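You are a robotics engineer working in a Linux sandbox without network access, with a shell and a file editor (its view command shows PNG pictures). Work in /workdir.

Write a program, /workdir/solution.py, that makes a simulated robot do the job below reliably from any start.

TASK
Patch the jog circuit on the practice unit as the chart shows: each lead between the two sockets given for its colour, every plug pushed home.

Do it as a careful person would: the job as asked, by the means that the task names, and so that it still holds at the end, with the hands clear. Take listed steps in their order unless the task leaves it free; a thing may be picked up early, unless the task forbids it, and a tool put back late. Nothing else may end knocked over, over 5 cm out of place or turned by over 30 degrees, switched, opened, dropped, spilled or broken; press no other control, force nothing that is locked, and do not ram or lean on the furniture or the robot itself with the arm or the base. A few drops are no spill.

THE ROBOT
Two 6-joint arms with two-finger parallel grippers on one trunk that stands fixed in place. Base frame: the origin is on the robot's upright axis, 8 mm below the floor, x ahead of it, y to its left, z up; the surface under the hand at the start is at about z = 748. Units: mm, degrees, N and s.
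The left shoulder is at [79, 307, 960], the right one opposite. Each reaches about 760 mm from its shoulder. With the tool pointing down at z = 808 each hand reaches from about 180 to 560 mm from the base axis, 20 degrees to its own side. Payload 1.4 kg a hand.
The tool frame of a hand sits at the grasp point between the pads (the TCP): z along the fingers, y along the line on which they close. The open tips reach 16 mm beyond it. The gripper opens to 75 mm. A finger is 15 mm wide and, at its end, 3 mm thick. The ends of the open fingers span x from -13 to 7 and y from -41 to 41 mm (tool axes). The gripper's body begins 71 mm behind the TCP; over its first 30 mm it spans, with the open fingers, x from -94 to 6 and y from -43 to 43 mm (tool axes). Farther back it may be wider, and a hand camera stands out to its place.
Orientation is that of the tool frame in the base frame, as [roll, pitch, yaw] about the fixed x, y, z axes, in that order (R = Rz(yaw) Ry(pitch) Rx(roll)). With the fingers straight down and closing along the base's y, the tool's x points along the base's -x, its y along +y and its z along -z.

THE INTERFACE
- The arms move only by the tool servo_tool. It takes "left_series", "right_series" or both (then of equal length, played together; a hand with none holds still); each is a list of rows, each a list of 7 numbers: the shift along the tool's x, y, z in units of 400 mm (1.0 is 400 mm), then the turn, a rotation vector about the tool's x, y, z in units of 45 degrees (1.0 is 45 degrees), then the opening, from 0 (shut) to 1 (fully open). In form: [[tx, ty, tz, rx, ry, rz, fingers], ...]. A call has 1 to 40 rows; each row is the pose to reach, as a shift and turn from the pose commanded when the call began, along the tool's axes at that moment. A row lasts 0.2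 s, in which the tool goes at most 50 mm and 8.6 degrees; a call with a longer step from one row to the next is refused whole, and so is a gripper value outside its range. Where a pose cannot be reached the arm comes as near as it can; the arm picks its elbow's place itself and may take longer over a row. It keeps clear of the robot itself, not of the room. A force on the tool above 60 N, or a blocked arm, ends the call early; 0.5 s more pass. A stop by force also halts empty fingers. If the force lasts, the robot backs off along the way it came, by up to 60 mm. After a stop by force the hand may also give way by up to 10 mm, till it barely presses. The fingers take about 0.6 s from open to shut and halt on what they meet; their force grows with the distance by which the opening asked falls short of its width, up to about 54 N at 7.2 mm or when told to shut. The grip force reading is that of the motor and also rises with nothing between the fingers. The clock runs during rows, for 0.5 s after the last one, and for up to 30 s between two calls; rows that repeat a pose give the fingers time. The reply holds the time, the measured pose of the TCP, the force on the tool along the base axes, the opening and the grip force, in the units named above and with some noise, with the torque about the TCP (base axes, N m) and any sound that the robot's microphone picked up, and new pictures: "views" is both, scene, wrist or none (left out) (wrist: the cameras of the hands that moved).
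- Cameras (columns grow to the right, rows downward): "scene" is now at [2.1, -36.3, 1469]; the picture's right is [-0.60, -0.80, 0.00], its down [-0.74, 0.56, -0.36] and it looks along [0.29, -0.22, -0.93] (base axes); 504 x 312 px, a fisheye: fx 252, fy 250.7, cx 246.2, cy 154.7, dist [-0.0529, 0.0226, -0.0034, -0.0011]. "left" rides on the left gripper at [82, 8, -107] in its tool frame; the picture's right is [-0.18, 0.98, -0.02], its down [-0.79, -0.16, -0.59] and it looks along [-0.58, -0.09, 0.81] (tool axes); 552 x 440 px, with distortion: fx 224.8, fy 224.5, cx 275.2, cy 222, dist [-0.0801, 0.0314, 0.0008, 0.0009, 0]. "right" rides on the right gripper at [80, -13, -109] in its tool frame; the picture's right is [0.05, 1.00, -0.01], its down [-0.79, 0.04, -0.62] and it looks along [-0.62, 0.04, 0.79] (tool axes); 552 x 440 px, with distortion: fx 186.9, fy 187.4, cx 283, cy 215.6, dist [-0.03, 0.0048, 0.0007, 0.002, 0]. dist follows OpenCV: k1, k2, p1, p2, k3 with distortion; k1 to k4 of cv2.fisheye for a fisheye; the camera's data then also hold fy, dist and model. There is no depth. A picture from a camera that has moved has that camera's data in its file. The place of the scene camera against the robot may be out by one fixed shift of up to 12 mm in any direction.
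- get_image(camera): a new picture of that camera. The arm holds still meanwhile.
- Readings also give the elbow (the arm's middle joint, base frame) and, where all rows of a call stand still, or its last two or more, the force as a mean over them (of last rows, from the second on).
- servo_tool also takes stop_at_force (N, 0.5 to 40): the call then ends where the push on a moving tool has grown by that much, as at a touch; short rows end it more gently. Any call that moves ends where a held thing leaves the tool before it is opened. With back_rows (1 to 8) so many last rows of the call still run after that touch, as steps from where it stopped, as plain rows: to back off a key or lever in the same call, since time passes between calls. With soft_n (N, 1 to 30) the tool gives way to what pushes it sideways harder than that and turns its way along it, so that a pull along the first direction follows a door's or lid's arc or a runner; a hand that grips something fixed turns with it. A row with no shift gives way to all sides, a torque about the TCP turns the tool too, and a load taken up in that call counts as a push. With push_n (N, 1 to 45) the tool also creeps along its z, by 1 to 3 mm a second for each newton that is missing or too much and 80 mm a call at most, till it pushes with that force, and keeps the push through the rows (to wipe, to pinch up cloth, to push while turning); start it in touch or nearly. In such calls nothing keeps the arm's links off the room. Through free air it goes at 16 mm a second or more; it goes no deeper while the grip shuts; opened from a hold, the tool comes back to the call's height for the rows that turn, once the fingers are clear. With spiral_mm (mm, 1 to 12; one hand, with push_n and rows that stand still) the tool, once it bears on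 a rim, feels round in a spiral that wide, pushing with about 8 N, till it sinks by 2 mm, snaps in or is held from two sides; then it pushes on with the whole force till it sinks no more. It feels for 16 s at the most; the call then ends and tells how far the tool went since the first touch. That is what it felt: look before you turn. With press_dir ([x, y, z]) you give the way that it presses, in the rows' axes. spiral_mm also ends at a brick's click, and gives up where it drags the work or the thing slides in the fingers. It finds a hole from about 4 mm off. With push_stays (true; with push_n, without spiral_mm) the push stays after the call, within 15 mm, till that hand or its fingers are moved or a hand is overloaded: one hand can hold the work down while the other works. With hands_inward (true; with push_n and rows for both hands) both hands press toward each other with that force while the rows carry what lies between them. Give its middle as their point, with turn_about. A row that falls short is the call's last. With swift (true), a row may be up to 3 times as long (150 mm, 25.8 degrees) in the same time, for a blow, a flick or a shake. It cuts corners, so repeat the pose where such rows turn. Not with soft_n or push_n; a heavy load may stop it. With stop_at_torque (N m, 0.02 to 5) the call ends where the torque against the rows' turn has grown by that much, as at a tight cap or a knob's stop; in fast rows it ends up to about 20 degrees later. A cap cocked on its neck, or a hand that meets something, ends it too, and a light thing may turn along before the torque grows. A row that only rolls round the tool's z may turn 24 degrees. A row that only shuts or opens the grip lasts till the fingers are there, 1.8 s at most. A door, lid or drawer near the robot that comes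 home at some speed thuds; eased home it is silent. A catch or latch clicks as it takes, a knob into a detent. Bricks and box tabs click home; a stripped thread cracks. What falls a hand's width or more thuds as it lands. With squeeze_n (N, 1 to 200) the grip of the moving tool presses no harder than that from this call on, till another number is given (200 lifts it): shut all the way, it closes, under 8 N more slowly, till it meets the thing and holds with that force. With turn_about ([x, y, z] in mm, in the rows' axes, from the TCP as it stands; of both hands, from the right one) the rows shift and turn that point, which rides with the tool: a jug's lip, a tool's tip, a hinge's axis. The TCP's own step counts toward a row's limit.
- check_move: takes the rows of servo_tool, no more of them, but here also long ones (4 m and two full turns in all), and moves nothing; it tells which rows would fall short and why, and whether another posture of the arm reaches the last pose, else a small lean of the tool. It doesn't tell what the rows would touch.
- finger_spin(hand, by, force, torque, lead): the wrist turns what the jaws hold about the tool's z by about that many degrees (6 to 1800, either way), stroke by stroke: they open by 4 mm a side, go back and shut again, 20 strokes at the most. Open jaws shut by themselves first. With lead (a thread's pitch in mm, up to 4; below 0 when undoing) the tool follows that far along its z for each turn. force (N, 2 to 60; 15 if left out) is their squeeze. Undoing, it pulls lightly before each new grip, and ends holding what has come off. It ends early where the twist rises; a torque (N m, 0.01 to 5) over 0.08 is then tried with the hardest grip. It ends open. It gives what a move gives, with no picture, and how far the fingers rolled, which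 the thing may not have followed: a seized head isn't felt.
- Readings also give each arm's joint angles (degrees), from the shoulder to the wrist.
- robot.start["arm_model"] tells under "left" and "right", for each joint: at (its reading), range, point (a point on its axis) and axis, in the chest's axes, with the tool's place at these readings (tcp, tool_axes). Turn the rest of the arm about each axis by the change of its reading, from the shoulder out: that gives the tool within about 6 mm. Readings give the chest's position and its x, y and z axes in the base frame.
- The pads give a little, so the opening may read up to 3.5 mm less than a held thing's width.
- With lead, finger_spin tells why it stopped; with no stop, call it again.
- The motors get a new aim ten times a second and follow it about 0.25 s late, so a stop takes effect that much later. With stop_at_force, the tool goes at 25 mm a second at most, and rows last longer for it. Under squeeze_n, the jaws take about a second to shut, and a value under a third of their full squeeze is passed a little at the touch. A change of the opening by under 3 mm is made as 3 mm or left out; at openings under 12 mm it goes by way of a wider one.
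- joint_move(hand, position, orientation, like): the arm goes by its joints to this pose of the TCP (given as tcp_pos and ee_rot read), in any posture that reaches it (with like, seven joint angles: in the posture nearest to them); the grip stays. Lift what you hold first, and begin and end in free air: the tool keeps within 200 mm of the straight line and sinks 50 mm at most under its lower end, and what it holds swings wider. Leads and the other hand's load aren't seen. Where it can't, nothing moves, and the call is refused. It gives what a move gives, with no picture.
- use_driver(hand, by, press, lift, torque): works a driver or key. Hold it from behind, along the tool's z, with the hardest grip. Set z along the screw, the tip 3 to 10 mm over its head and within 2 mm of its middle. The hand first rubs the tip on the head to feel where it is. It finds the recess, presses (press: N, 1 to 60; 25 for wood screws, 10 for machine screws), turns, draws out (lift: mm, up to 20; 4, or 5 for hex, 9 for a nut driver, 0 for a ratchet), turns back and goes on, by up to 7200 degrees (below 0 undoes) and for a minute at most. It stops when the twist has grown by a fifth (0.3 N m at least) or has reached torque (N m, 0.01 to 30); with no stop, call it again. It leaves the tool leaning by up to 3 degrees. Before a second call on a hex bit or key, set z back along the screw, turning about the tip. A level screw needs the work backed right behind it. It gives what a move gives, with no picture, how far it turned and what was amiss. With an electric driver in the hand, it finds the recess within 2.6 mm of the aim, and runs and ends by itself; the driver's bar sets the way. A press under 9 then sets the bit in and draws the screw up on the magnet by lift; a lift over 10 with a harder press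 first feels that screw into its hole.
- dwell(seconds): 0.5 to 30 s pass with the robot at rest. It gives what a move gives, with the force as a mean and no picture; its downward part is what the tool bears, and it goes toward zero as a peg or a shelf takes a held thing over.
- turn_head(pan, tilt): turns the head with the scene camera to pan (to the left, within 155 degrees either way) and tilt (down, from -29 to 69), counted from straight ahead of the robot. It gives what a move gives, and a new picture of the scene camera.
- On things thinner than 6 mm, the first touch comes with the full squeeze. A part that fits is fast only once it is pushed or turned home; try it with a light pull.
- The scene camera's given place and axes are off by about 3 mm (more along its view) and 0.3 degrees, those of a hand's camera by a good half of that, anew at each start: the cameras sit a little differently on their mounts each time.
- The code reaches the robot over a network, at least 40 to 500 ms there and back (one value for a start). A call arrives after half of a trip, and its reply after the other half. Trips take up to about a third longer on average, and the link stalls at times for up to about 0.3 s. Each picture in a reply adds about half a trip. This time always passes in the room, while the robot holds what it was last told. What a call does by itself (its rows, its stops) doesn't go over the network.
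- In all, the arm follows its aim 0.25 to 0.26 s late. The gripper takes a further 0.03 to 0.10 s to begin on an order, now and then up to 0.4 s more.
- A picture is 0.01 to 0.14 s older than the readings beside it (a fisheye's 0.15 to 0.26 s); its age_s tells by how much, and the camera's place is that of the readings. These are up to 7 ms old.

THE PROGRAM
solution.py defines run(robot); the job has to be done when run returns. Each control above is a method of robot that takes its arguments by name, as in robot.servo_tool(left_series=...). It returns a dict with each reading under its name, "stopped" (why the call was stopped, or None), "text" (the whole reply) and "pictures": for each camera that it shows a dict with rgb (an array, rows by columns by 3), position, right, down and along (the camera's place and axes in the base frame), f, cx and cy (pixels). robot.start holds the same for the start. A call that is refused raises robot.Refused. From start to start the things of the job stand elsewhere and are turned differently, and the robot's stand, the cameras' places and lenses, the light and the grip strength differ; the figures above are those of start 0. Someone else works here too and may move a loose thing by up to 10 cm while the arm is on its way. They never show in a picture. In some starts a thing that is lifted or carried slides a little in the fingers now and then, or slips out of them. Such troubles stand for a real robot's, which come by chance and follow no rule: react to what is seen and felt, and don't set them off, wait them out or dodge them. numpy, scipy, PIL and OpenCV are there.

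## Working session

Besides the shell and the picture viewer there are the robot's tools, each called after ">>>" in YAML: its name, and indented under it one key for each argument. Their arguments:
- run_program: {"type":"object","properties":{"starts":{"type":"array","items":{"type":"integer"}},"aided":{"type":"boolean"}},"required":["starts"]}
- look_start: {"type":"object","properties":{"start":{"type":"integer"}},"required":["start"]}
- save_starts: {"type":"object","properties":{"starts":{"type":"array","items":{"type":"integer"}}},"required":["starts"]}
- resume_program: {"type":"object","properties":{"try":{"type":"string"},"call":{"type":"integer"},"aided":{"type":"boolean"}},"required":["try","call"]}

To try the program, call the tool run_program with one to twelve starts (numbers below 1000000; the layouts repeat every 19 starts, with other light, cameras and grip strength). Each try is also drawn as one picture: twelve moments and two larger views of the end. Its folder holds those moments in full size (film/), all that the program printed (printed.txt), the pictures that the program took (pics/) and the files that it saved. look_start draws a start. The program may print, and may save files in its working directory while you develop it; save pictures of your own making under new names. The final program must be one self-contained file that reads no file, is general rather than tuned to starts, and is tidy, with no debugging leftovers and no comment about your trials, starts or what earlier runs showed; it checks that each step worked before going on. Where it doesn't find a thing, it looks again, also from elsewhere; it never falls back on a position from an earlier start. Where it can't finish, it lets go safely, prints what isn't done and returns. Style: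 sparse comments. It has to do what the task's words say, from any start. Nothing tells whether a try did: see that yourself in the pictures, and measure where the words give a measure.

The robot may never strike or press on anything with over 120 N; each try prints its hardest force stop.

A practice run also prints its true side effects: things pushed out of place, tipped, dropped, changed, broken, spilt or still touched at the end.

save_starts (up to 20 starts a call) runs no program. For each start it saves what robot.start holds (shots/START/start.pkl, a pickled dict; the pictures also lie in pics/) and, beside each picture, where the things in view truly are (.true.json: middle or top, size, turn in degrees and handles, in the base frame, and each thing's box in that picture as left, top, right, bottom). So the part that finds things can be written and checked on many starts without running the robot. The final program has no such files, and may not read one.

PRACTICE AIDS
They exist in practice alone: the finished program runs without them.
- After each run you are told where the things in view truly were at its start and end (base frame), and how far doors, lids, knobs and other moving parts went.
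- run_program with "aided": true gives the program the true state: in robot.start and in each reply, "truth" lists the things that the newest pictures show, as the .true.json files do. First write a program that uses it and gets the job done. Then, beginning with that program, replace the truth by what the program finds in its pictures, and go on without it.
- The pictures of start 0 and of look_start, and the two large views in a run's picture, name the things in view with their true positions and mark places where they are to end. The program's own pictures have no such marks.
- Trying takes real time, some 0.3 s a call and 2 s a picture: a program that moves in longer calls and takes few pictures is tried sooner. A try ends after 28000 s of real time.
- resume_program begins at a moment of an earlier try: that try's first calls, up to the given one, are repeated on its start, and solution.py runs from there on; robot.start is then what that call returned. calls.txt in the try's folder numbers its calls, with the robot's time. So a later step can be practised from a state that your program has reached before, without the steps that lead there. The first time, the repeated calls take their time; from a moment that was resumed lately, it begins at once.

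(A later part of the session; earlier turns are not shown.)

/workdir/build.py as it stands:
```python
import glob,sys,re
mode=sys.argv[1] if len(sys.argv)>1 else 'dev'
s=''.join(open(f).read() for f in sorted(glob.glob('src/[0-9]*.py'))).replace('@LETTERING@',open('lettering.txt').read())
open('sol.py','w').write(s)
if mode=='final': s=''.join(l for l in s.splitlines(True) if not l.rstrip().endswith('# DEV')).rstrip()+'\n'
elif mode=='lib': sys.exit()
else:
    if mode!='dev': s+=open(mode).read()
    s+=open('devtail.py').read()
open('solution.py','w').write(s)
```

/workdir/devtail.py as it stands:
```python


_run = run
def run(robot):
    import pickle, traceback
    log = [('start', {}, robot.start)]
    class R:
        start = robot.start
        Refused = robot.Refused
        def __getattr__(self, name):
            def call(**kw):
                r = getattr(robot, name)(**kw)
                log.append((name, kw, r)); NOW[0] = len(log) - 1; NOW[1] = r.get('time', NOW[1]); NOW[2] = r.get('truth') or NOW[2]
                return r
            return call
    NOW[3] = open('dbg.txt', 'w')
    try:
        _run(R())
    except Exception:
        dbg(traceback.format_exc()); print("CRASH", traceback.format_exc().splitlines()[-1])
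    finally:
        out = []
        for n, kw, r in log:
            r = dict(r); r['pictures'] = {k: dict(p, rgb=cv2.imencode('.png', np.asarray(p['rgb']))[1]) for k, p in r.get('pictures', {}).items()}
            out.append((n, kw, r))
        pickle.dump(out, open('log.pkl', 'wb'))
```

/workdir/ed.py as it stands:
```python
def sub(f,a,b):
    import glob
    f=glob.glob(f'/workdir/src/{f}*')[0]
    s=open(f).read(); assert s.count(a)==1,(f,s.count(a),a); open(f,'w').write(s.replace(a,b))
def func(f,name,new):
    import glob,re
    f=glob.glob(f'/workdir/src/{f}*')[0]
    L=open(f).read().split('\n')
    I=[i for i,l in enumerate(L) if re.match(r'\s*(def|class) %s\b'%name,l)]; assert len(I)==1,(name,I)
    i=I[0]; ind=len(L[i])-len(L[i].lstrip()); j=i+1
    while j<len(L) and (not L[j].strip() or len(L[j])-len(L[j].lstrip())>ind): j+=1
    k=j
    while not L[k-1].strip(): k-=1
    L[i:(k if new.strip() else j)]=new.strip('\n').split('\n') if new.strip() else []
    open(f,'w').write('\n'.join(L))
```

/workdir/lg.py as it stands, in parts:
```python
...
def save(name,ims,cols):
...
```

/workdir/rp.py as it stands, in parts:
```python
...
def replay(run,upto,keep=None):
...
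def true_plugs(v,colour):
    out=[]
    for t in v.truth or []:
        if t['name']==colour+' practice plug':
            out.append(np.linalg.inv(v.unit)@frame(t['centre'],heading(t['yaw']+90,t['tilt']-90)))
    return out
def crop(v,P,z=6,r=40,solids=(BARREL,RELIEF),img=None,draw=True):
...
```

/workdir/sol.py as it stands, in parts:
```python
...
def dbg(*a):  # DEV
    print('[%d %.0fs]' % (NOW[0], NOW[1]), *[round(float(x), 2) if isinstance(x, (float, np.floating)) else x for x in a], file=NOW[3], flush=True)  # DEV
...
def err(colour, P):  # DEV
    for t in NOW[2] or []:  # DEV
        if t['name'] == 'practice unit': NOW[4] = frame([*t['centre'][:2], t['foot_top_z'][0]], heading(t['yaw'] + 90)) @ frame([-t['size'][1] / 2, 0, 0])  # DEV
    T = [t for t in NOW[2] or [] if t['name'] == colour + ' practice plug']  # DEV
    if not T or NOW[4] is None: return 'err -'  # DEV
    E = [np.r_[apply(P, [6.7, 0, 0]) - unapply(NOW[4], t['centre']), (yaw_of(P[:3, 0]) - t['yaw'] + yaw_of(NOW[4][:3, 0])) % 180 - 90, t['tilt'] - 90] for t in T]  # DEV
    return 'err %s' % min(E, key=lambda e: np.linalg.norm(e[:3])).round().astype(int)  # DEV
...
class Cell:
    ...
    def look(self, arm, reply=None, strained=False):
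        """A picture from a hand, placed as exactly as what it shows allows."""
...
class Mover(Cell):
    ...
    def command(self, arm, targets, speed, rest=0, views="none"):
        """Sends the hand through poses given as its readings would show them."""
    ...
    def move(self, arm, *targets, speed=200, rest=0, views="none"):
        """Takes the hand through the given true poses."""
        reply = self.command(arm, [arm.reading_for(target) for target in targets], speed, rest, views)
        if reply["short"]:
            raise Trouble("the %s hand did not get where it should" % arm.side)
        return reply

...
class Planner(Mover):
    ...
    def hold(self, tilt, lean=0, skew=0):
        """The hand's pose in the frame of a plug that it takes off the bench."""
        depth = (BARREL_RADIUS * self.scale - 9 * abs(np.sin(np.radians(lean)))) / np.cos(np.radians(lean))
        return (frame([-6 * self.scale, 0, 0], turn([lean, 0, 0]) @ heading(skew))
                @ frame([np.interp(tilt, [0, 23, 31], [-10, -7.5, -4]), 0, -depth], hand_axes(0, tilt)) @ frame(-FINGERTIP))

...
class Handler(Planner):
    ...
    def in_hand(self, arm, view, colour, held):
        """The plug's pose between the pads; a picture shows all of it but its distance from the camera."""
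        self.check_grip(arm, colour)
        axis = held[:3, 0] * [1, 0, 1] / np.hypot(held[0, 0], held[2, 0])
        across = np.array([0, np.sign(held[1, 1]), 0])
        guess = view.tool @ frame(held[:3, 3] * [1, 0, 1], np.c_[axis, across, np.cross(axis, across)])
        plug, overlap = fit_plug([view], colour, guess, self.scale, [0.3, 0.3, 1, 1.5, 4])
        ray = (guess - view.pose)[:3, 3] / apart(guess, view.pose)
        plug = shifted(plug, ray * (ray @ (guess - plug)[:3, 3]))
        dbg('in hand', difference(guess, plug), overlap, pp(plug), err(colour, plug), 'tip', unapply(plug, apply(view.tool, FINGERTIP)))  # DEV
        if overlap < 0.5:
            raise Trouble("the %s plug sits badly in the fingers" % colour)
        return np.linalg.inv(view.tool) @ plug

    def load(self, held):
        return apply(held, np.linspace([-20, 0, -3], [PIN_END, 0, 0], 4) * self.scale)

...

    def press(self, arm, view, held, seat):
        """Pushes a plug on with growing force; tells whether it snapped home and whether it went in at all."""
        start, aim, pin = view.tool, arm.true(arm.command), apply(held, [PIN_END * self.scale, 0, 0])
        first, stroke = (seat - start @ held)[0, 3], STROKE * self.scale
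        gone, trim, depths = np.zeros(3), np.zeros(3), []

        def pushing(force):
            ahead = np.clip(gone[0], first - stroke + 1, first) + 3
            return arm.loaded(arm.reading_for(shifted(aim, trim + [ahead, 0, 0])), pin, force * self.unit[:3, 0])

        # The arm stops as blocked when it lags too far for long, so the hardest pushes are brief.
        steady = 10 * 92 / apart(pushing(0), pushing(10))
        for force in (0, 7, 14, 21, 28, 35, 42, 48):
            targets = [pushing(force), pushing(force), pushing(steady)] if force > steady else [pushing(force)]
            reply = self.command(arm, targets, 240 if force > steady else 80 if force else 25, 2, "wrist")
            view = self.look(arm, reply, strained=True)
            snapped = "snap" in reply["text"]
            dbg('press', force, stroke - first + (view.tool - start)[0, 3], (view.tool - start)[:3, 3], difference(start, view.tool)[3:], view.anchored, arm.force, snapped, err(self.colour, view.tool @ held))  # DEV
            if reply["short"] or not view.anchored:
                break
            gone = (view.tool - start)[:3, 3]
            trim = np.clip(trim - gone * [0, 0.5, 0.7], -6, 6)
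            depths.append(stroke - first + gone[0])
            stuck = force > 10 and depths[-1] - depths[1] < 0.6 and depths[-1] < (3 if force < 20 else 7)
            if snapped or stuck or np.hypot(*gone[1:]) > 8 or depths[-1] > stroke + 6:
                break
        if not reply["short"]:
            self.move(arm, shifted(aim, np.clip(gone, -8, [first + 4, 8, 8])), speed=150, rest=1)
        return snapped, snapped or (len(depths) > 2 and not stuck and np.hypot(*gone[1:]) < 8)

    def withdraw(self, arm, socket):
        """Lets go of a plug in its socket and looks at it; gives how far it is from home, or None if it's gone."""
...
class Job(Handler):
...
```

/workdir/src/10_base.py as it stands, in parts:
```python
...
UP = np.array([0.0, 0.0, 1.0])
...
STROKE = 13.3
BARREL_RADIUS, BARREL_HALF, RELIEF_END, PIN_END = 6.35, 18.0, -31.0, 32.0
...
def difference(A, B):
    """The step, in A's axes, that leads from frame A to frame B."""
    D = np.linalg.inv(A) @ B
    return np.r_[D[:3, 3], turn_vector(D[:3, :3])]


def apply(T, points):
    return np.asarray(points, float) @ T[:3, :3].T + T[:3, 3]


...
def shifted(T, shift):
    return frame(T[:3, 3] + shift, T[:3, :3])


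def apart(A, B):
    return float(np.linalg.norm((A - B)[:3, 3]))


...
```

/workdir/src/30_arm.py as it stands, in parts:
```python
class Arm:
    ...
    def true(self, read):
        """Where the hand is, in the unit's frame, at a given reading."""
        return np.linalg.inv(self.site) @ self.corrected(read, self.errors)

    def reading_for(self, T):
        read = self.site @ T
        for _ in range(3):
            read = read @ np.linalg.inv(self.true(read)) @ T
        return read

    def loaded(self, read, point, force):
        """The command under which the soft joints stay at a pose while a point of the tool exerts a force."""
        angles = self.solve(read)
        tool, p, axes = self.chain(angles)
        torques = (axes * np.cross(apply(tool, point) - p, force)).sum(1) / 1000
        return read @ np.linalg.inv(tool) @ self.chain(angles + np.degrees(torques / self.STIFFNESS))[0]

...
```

```bash
cd /workdir; python3 - <<'E'
from ed import *
sub('50',"depth = (BARREL_RADIUS * self.scale - 9 *","depth = (BARREL_RADIUS * self.scale - 1.4 - 9 *")
sub('55',"[0.3, 0.3, 1, 1.5, 4])","[0.3, 0.3, 1, 1.0, 0.2])")
func('55','press','''
    def press(self, arm, view, held, seat):
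        """Pushes a plug on with growing force; tells whether it snapped home and whether it went in at all."""
        start, aim, pin = view.tool, arm.true(arm.command), apply(held, [PIN_END * self.scale, 0, 0])
        first, stroke = (seat - start @ held)[0, 3], STROKE * self.scale
        gone, depths, rest = np.zeros(3), [], arm.true(arm.read)

        def pushing(force):
            ahead = np.clip(gone[0], first - stroke + 1, first) + 3
            return arm.loaded(arm.reading_for(shifted(aim, [ahead, 0, 0])), pin, force * (self.unit[:3, 0] - DIP * UP))

        # The arm stops as blocked when it lags too far for long, so the hardest pushes are brief.
        steady = 10 * 92 / apart(pushing(0), pushing(10))
        for force in (0, 5, 10, 15, 20, 25, 30, 35, 40):
            targets = [pushing(force), pushing(force), pushing(steady)] if force > steady else [pushing(force)]
            reply = self.command(arm, targets, 240 if force > steady else 80 if force else 25, 2, "wrist")
            view = self.look(arm, reply, strained=True)
            snapped = "snap" in reply["text"]
            slid = (arm.true(arm.read) - rest - view.tool + start)[0, 3] - 0.25 * force
            dbg('press', force, stroke - first + (view.tool - start)[0, 3], (view.tool - start)[:3, 3], difference(start, view.tool)[3:], view.anchored, slid, steady, arm.force, snapped, err(self.colour, view.tool @ held))  # DEV
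            if reply["short"] or not view.anchored:
                break
            gone = (view.tool - start)[:3, 3]
            depths.append(stroke - first + gone[0])
            stuck = force > 10 and depths[-1] - depths[1] < 0.6 and depths[-1] < (3 if force < 20 else 7)
            if snapped or stuck or np.hypot(*gone[1:]) > 8 or depths[-1] > stroke + 6 or slid > 8:
                break
        if not reply["short"]:
            self.move(arm, shifted(aim, np.clip(gone, -8, [first + 4, 8, 8])), speed=150, rest=1)
        return snapped, snapped or (len(depths) > 2 and not stuck and np.hypot(*gone[1:]) < 8)
''')
E
cat > e6.py <<'E'

DIP=0.5
_ol=Job.open_leads
Job.open_leads=lambda self: _ol(self) if len(self.filled)<4 else []
E
python3 build.py e6.py
```

```text
(no output)
```

>>> run_program:
  starts: [3,11]
  aided: true

```text
start 3: the program ran to its end; ended at 256 s after 116 calls; force stops 0; side effects: none; picture: runs/013_start3/film.png
truly, at the start (base frame, mm): red practice lead middle [589.0, 452.0, 735.0]; red practice plug middle [470.0, 396.0, 739.0], turned 106.0 degrees; red practice plug middle [456.0, 444.0, 739.0], turned 106.0 degrees; yellow practice lead middle [397.0, 232.0, 735.0]; yellow practice plug middle [361.0, 360.0, 739.0], turned 5.0 degrees; yellow practice plug middle [411.0, 364.0, 739.0], turned 5.0 degrees; green practice lead middle [650.0, -199.0, 735.0]; green practice plug middle [530.0, -142.0, 739.0], turned -104.0 degrees; green practice plug middle [517.0, -191.0, 739.0], turned -104.0 degrees; blue practice lead middle [384.0, 41.0, 735.0]; blue practice plug middle [345.0, -86.0, 739.0], turned -6.0 degrees; blue practice plug middle [395.0, -91.0, 739.0], turned -6.0 degrees; red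 coil middle [206.0, -489.0, 758.0], turned -177.0 degrees; practice unit middle [515.0, 123.0, 794.0], turned -90.0 degrees; practice stop button middle [530.0, 44.0, 836.0], slid to -0.0 (shut 0.0, open 3.0); practice start button middle [530.0, -34.0, 836.0], slid to -0.0 (shut 0.0, open 3.0)
truly, at the end (base frame, mm): red practice lead middle [589.0, 452.0, 735.0]; red practice plug middle [470.0, 396.0, 739.0], turned 106.0 degrees; red practice plug middle [456.0, 444.0, 739.0], turned 106.0 degrees; yellow practice lead middle [373.0, 56.0, 752.0]; yellow practice plug middle [443.0, 25.0, 786.0], turned -90.0 degrees; yellow practice plug middle [438.0, -14.0, 785.0], turned -91.0 degrees; green practice lead middle [650.0, -199.0, 735.0]; green practice plug middle [517.0, -191.0, 739.0], turned -104.0 degrees; blue practice lead middle [373.0, 169.0, 767.0]; blue practice plug middle [442.0, 182.0, 786.0], turned 90.0 degrees; blue practice plug middle [443.0, 260.0, 786.0], turned 90.0 degrees; red coil middle [206.0, -489.0, 758.0], turned -177.0 degrees; folded blue work t-shirt middle [554.0, 650.0, 761.0], turned -91.0 degrees; folded blue work t-shirt middle [561.0, 641.0, 741.0], turned -94.0 degrees
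truly, parts that move: practice stop button slides from 0 (shut) to 3 (open) mm: -0 at the start, -0 to -0 on the way, -0 at the end; practice start button slides from 0 (shut) to 3 (open) mm: -0 at the start, -0 to -0 on the way, -0 at the end
[1, 3, 7, 8] [1, 3, 7] 0

start 11: the program ran to its end; ended at 254 s after 105 calls; force stops 0; side effects: none; picture: runs/013_start11/film.png
truly, at the start (base frame, mm): red practice lead middle [599.0, 376.0, 737.0]; red practice plug middle [476.0, 330.0, 741.0], turned 100.0 degrees; red practice plug middle [468.0, 380.0, 741.0], turned 100.0 degrees; yellow practice lead middle [388.0, 191.0, 738.0]; yellow practice plug middle [361.0, 321.0, 741.0], turned 0.0 degrees; yellow practice plug middle [412.0, 319.0, 741.0], turned 1.0 degrees; green practice lead middle [604.0, -254.0, 737.0]; green practice plug middle [484.0, -202.0, 741.0], turned -102.0 degrees; green practice plug middle [473.0, -251.0, 741.0], turned -102.0 degrees; blue practice lead middle [382.0, 63.0, 738.0]; blue practice plug middle [363.0, -69.0, 741.0], turned 5.0 degrees; blue practice plug middle [414.0, -62.0, 741.0], turned 1.0 degrees; practice start button middle [527.0, -85.0, 833.0], slid to -0.0 (shut 0.0, open 3.0); practice stop button middle [534.0, -11.0, 833.0], slid to -0.0 (shut 0.0, open 3.0); practice unit middle [527.0, 65.0, 793.0], turned -96.0 degrees
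truly, at the end (base frame, mm): red practice lead middle [599.0, 376.0, 737.0]; yellow practice lead middle [369.0, 28.0, 764.0]; yellow practice plug middle [450.0, -21.0, 786.0], turned -96.0 degrees; yellow practice plug middle [447.0, -58.0, 786.0], turned -96.0 degrees; green practice lead middle [604.0, -254.0, 737.0]; green practice plug middle [484.0, -202.0, 741.0], turned -102.0 degrees; green practice plug middle [473.0, -251.0, 741.0], turned -102.0 degrees; blue practice lead middle [377.0, 116.0, 766.0]; blue practice plug middle [466.0, 127.0, 785.0], turned 84.0 degrees; blue practice plug middle [473.0, 200.0, 786.0], turned 85.0 degrees; red coil middle [227.0, -560.0, 761.0], turned -176.0 degrees; folded blue work t-shirt middle [538.0, 591.0, 764.0], turned -88.0 degrees; folded blue work t-shirt middle [546.0, 583.0, 744.0], turned -91.0 degrees
truly, parts that move: practice start button slides from 0 (shut) to 3 (open) mm: -0 at the start, -0 to -0 on the way, -0 at the end; practice stop button slides from 0 (shut) to 3 (open) mm: -0 at the start, -0 to -0 on the way, -0 at the end
[1, 3, 7, 8] [1, 3, 7, 8] 0
```

```bash
cd /workdir; python3 sm.py 13; python3 cap.py 13/3 13/11; grep -E "press" runs/013_start3/dbg.txt | cut -c1-200
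```

```text
== 013_start11
21 b3 L(31,0,0) @-92,-142,-79 d3.5:0,0 |e0,1,-1,1,0 0:1.1 5:4.2 10:8.8 15:13.3* seat1.0 
42 b1 L(31,8,0) @-47,-118,-74 d1.5:-1,0 |e-1,1,0,0,0 0:0.7 5:3.9 10:6.6 15:11.6* seat0.6 
61 y7 L(31,0,0) @-131,230,96 d1.5:1,1 |e-1,2,-1,0,0 0:0.5 5:4.6 10:8.7 15:13.0* seat1.3 
81 y8 L(31,0,0) @-79,196,89 d3.5:0,0 |e-2,2,-1,0,0 0:-0.4 5:2.6 10:7.1 15:10.5 20:12.5* seat1.4 
== 013_start3
20 y7 L(31,0,0) @-91,229,95 d3.5:2,-1 |e0,0,-1,0,1 0:0.5 5:3.1 10:6.6 15:8.7 20:9.5 25:12.3 30:14.2* seat1.5 
44 y8 L(31,-8,0) @-45,212,89 d1.5:-1,-1 |e0,1,-1,0,0 0:1.8 5:2.7 10:7.0 15:8.2 20:8.7 25:9.1 30:9.5 35:9.6 40:9.7 seat-4.7 
67 b3 L(31,0,0) @-106,-201,-96 d3.5:-1,-1 |e0,0,-1,-1,0 0:2.5 5:4.0 10:4.8 15:8.8 20:10.2 25:13.8* seat0.2 
87 b1 L(31,0,0) @-56,-205,-95 d5.5:4,-1 d3.5:0,0 |e2,0,-1,0,0 0:3.3 5:5.4 10:7.9 15:10.5 20:11.6 25:12.7 30:16.1* seat0.8 
13/3 34 y 7 [-4.9  1.2  0.9] y0 p1 [ 0.1 -0.8  0.9] y0 p1 3 6
13/3 55 y 8 [-3.9 -1.5 -0.1] y0 p1 [ 2.1 -0.5  0.5] y0 p0 3 7
13/3 78 b 3 [-5.9  0.5  0.9] y1 p1 [2.1 0.5 0.5] y1 p0 3 4
13/3 104 b 1 [-7.9 -0.5  1.5] y0 p0 [ 1.1 -0.5  0.5] y0 p0 3 6
13/11 35 b 3 [-5.  -0.9  0.4] y-1 p0 [ 1.1 -1.2  0.4] y-1 p0 5 9
13/11 54 b 1 [-2.7 -1.2 -0.2] y0 p1 [ 2.3 -0.6  0.4] y0 p0 5 8
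13/11 74 y 7 [-3.4 -0.4  1.4] y0 p0 [ 1.7 -1.9  0.4] y0 p0 6 10
13/11 95 y 8 [-2.6  0.4  1.8] y2 p1 [ 1.5 -1.   1.4] y0 p0 5 9
[34 95s] press 0 0.48 [ 5.4 -2.1  0.1] [0.2 0.3 0.1] True 1.27 37.41 [-4.4  3.4  0.3] False err [ 0  0 -1  0  1]
[35 97s] press 5 3.07 [ 7.9 -1.  -0.4] [ 0.1  0.  -0.3] True 0.98 37.41 [-3.2 -1.   0.5] False err [ 0  0 -1  0  1]
[36 98s] press 10 6.62 [11.5 -1.1 -0.7] [ 0.1  0.  -0.2] True 0.75 37.41 [-9.4  1.9  2.3] False err [ 1  0 -1  0  1]
[37 100s] press 15 8.72 [13.6 -1.2 -0.5] [ 0.   0.3 -0.3] True 0.64 37.41 [-17.8   3.4   5.1] False err [ 1  0 -1  0  1]
[38 101s] press 20 9.53 [14.4 -1.1 -0.4] [ 0.1  0.6 -0.2] True 0.54 37.41 [-23.6   2.8  10.1] False err [ 0  0 -1  0  0]
[39 103s] press 25 12.35 [17.2 -1.  -0.1] [ 0.6  0.9 -0.4] True 0.01 37.41 [-23.8   1.   10.5] False err [ 0  0 -1  0  0]
[40 104s] press 30 14.22 [19.1 -1.1 -0.1] [ 0.3  1.1 -0.4] True -0.03 37.41 [-31.8   3.3  13.8] True err [ 0  0 -1  0  0]
[55 139s] press 0 1.81 [6.6 1.  0.3] [-0.2  0.4  0.2] True 0.06 37.61 [-5.5  4.   2.6] False err [ 0  1 -1  0  0]
[56 141s] press 5 2.71 [ 7.5  1.2 -0. ] [-0.1  0.1  0.4] True 0.17 37.61 [-6.5 -1.   4.5] False err [ 0  0 -1  0  1]
[57 142s] press 10 7.01 [11.9  1.  -0.2] [-0.1  0.  -0. ] True -0.44 37.61 [-8.9  0.   4.9] False err [0 1 0 0 1]
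[58 144s] press 15 8.19 [13.   1.3 -0. ] [0.1 0.5 0.3] True -0.32 37.61 [-19.7   2.9   9.5] False err [ 0  0 -1  0  1]
[59 145s] press 20 8.65 [13.5  1.4 -0.3] [0.2 0.8 0.2] True -0.18 37.61 [-24.8   3.4  12.1] False err [-1  0 -1  0  1]
[60 147s] press 25 9.09 [13.9  1.3 -0.6] [0.2 1.3 0.1] True -0.5 37.61 [-26.8   0.3  13.5] False err [ 0  0 -1  0  2]
[61 148s] press 30 9.48 [14.3  1.4 -1.4] [0.4 1.4 0. ] True -0.58 37.61 [-27.7  -3.2  16. ] False err [ 0  0 -2  0  3]
[62 150s] press 35 9.55 [14.4  1.4 -1.4] [0.3 1.6 0.1] True -0.72 37.61 [-29.2  -6.8  19.2] False err [ 0  0 -2  0  3]
[63 152s] press 40 9.72 [14.6  1.5 -1.5] [ 0.7  2.  -0.1] True -1.67 37.61 [-35.4  -0.8  19.4] False err [ 0  0 -2  0  3]
[78 186s] press 0 2.5 [ 8.2 -0.5 -0. ] [0.2 0.3 0. ] True 0.16 29.76 [-5.8  1.1  2.9] False err [ 0  0 -1 -1  0]
[79 188s] press 5 3.97 [ 9.7 -0.8  0.3] [0.1 0.8 0.1] True -0.09 29.76 [-11.8   0.8   7.3] False err [ 1  1 -1 -1  0]
[80 189s] press 10 4.81 [10.6 -0.9  0.4] [-0.1  1.   0.1] True -0.09 29.76 [-15.    2.1   9.1] False err [ 1  1 -1 -1  0]
[81 191s] press 15 8.81 [14.5 -0.9 -0. ] [-0.1  0.3 -0.1] True -0.98 29.76 [-13.1   0.2   3.7] False err [ 1  1 -1 -1  1]
[82 192s] press 20 10.18 [15.9 -0.9  0.1] [-0.4  0.7  0.1] True -1.11 29.76 [-22.7   1.6   8.7] False err [ 0  1 -1 -1  0]
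[83 194s] press 25 13.75 [19.5 -0.9  0.3] [-0.1  0.7 -0.1] True -1.88 29.76 [-24.9   1.7   8.3] True err [ 1  1 -1  0  0]
[104 235s] press 0 3.34 [ 8.9 -0.5 -0.7] [-0.1  0.2  0. ] True 0.0 27.48 [-4.1 -0.1  0.6] False err [ 2  0 -1  0  0]
[105 237s] press 5 5.36 [10.9 -0.3 -0.7] [0.  0.6 0.1] True -0.21 27.48 [-8.3  0.9  0.3] False err [ 2  0 -1  0  0]
[106 238s] press 10 7.93 [13.5 -0.3 -0.9] [ 0.2  0.5 -0. ] True -0.66 27.48 [-9.4  0.5  0.2] False err [ 2  0 -2  0  0]
[107 240s] press 15 10.47 [16.  -0.2 -0.9] [0.2 0.7 0. ] True -1.0 27.48 [-15.3   0.    0.8] False err [ 2  0 -2  0  0]
[108 242s] press 20 11.62 [17.2 -0.2 -0.7] [ 0.2  1.1 -0.1] True -1.32 27.48 [-19.9   0.5   4. ] False err [ 2  0 -2  0 -1]
[109 244s] press 25 12.71 [18.3 -0.2 -0.4] [0.2 1.4 0.1] True -1.59 27.48 [-25.3  -0.4   5.8] False err [ 2  0 -1  0 -1]
[110 245s] press 30 16.09 [21.7 -0.2 -0.8] [0.1 0.9 0.1] True -2.64 27.48 [-18.1  -0.    3.4] True err [ 2  0 -2  0 -1]
```

```bash
cd /workdir; python3 - <<'E'
from lg import *
from sol import *
for run,i in (('12/0',212),('12/11',137),('12/3',87)):
    log=load(run); n,kw,r=log[i]
    print([l for l in r['text'].split('\n') if 'reach' in l or 'allow' in l]); print(r['left_joint angles'],log[i-1][2]['left_joint angles'],r['stopped']); print(np.array(kw['left_series'])[-1]*[400,400,400,45,45,45,75], r['left_tcp_pos'],log[i-1][2]['left_tcp_pos'])
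print(log[0][2]['arm_model']['left']['range'])
import collections
c=collections.Counter()
for run in ('12/0','12/11','12/3','13/3','13/11'):
    for n,kw,r in load(run):
        for l in r.get('text','').split('\n'):
            if 'allow' in l: c[l[:150]]+=1
print(c.most_common(5))
E
```

```text
["left hand out of reach, approached as far as the arm can: row 1 (row 1: the arm can't take that pose from this posture; short by 6.0 mm and 0.0 degrees)", "left joints allow a turn about the tool's z of: [0.0, -60.0]"]
[55.0, 79.0, 0.0, 15.6, 62.6, 104.2, 53.5] [55.0, 79.9, 0.0, 15.4, 62.1, 104.3, 53.4] None
[-12.6  -8.9 -53.3  -0.1   0.    0.   24. ] [408.6, -186.3, 815.1] [409.5, -186.9, 808.4]
['left hand out of reach, approached as far as the arm can: row 4 (row 4: joint 6 at its end (1 is at the shoulder); short by 7.0 mm and 1.0 degrees)', "left joints allow a turn about the tool's z of: [240.0, 0.0]"]
[5.1, 45.4, 0.0, 95.1, 54.9, 119.6, 117.4] [3.7, 40.5, 0.0, 97.0, 54.8, 116.5, 114.8] None
[15.3 -0.3 25.8 -0.5 -5.3 -0.4  0. ] [429.3, 315.8, 759.9] [429.5, 314.9, 781.7]
["left hand out of reach, approached as far as the arm can: row 1 (row 1: the arm can't take that pose from this posture; short by 0.0 mm and 4.0 degrees)", "left joints allow a turn about the tool's z of: [140.0, -100.0]"]
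[19.2, 24.5, 0.0, 123.6, -3.1, 103.0, 18.9] [19.1, 24.3, 0.0, 123.6, -2.8, 102.6, 18.7] None
[ 0.  0. -0. -0. -0. -0. 24.] [457.9, 186.5, 804.1] [457.3, 186.4, 805.0]
[[-148.0, 173.0], [-88.0, 118.0], [0.0, 0.0], [2.0, 175.0], [-88.0, 88.0], [2.0, 178.0], [-118.0, 118.0]]
[("left joints allow a turn about the tool's z of: [130.0, -110.0]", 100), ("left joints allow a turn about the tool's z of: [160.0, -80.0]", 99), ("left joints allow a turn about the tool's z of: [120.0, -120.0]", 72), ("left joints allow a turn about the tool's z of: [140.0, -100.0]", 60), ("left joints allow a turn about the tool's z of: [160.0, -70.0]", 47)]
```

```bash
cd /workdir; python3 build.py lib; cat > t16.py <<'E'
from rp import *
log,c,V=replay('12/0',108,[93,96,102,108])
ims=[]
for i,v in V.items():
    P=min(true_plugs(v,'blue'),key=lambda p:apart(p,v.tool))
    ims+=[crop(v,P,4,50,draw=False)]
    print(i,log[i][2].get('right_contact_force'),log[i-1][2].get('right_contact_force'),log[i-2][2].get('right_contact_force'))
for i,v in V.items():
    P=min(true_plugs(v,'blue'),key=lambda p:apart(p,v.tool))
    ims+=[crop(v,P,4,50,img=v.colours['blue']*300,draw=False)]
save('v/m.png',ims,4); print(c.bench_colour)
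E
python3 t16.py
```

```text
Traceback (most recent call last):
  File "/workdir/t16.py", line 2, in <module>
    log,c,V=replay('12/0',108,[93,96,102,108])
            ~~~~~~^^^^^^^^^^^^^^^^^^^^^^^^^^^^
  File "/workdir/rp.py", line 16, in replay
    a=c.arms[side]; w=a.width; a.take_readings(r)
                               ~~~~~~~~~~~~~~~^^^
  File "/workdir/sol.py", line 521, in take_readings
    rotation = Rotation.from_euler("xyz", reply[self.side + "_ee_rot"], degrees=True).as_matrix()
                                          ~~~~~^^^^^^^^^^^^^^^^^^^^^^^
KeyError: 'right_ee_rot'
```

View /workdir/v/m.png

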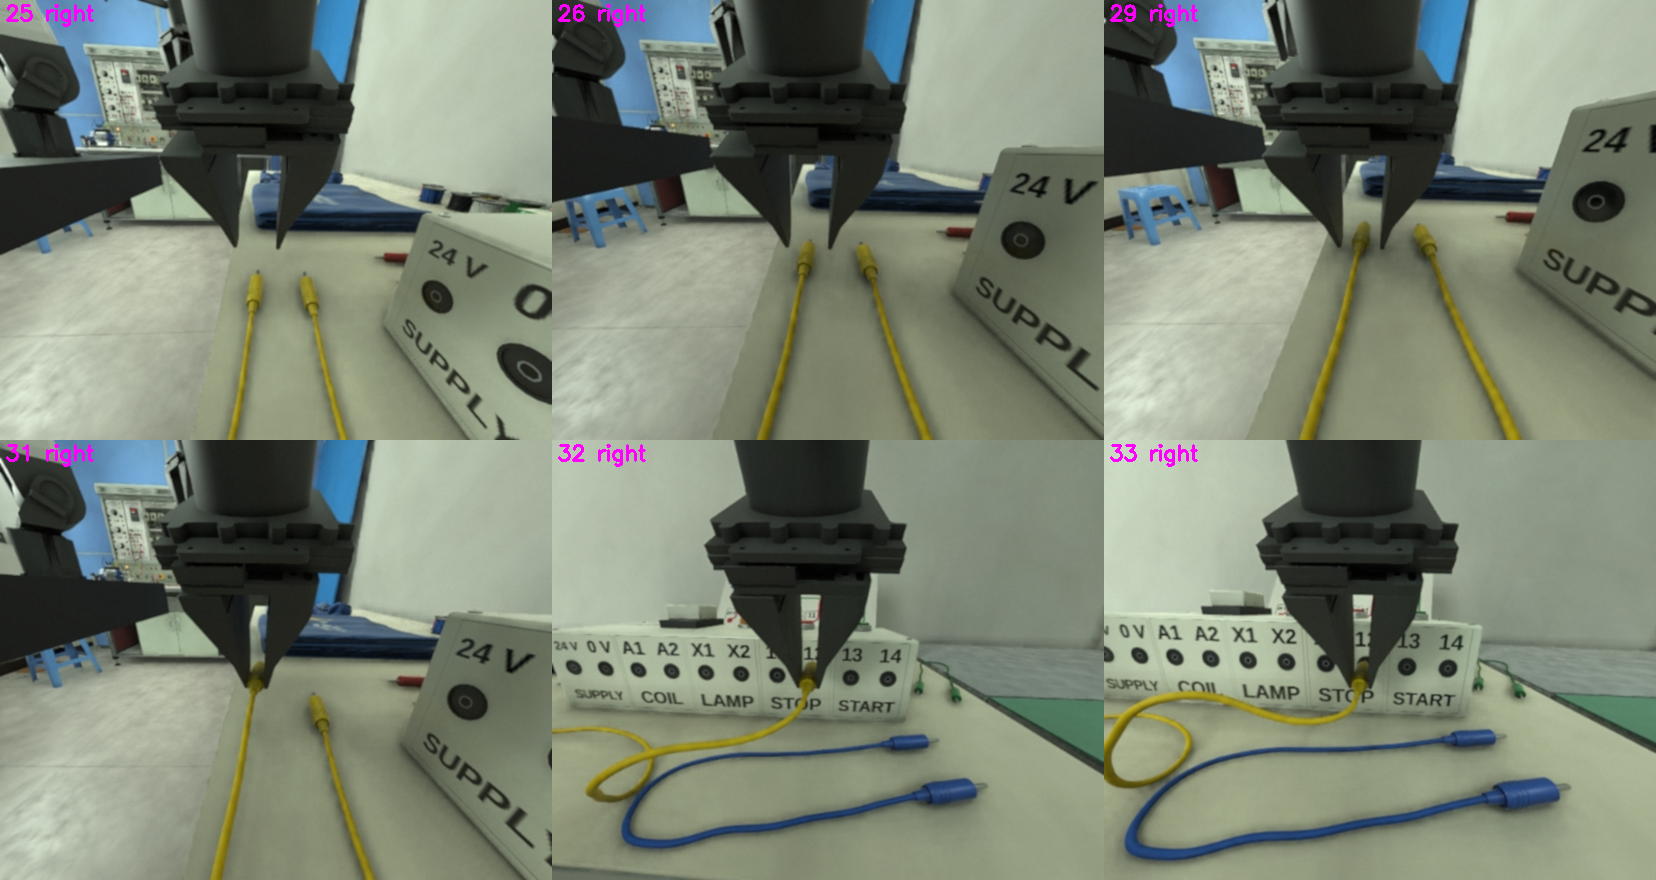

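```bash
cd /workdir; sed -i "s/w=a.width; a.take_readings(r)/w=a.width; a.take_readings(next(log[j][2] for j in range(i,-1,-1) if side+'_ee_rot' in log[j][2]))/" rp.py; python3 t16.py && python3 -c "
import cv2; i=cv2.imread('v/m.png'); cv2.imwrite('v/m.png',cv2.resize(i,None,fx=.7,fy=.7,interpolation=cv2.INTER_AREA))"
```

```text
93 [-1.5, 0.1, 1.7] [-4.0, -1.1, -0.9] [-2.5, 0.1, 0.0]
96 None [-1.7, -0.1, 10.1] [-0.7, -0.6, 2.0]
102 None [-4.6, 0.1, 11.0] [-1.3, -0.8, 2.0]
108 None [-5.9, 0.7, 13.3] [0.6, 1.2, 0.3]
{'right': array([129.4, 133. , 102.5], dtype=float32), 'left': array([149.6, 143.7, 127.2], dtype=float32)}
```

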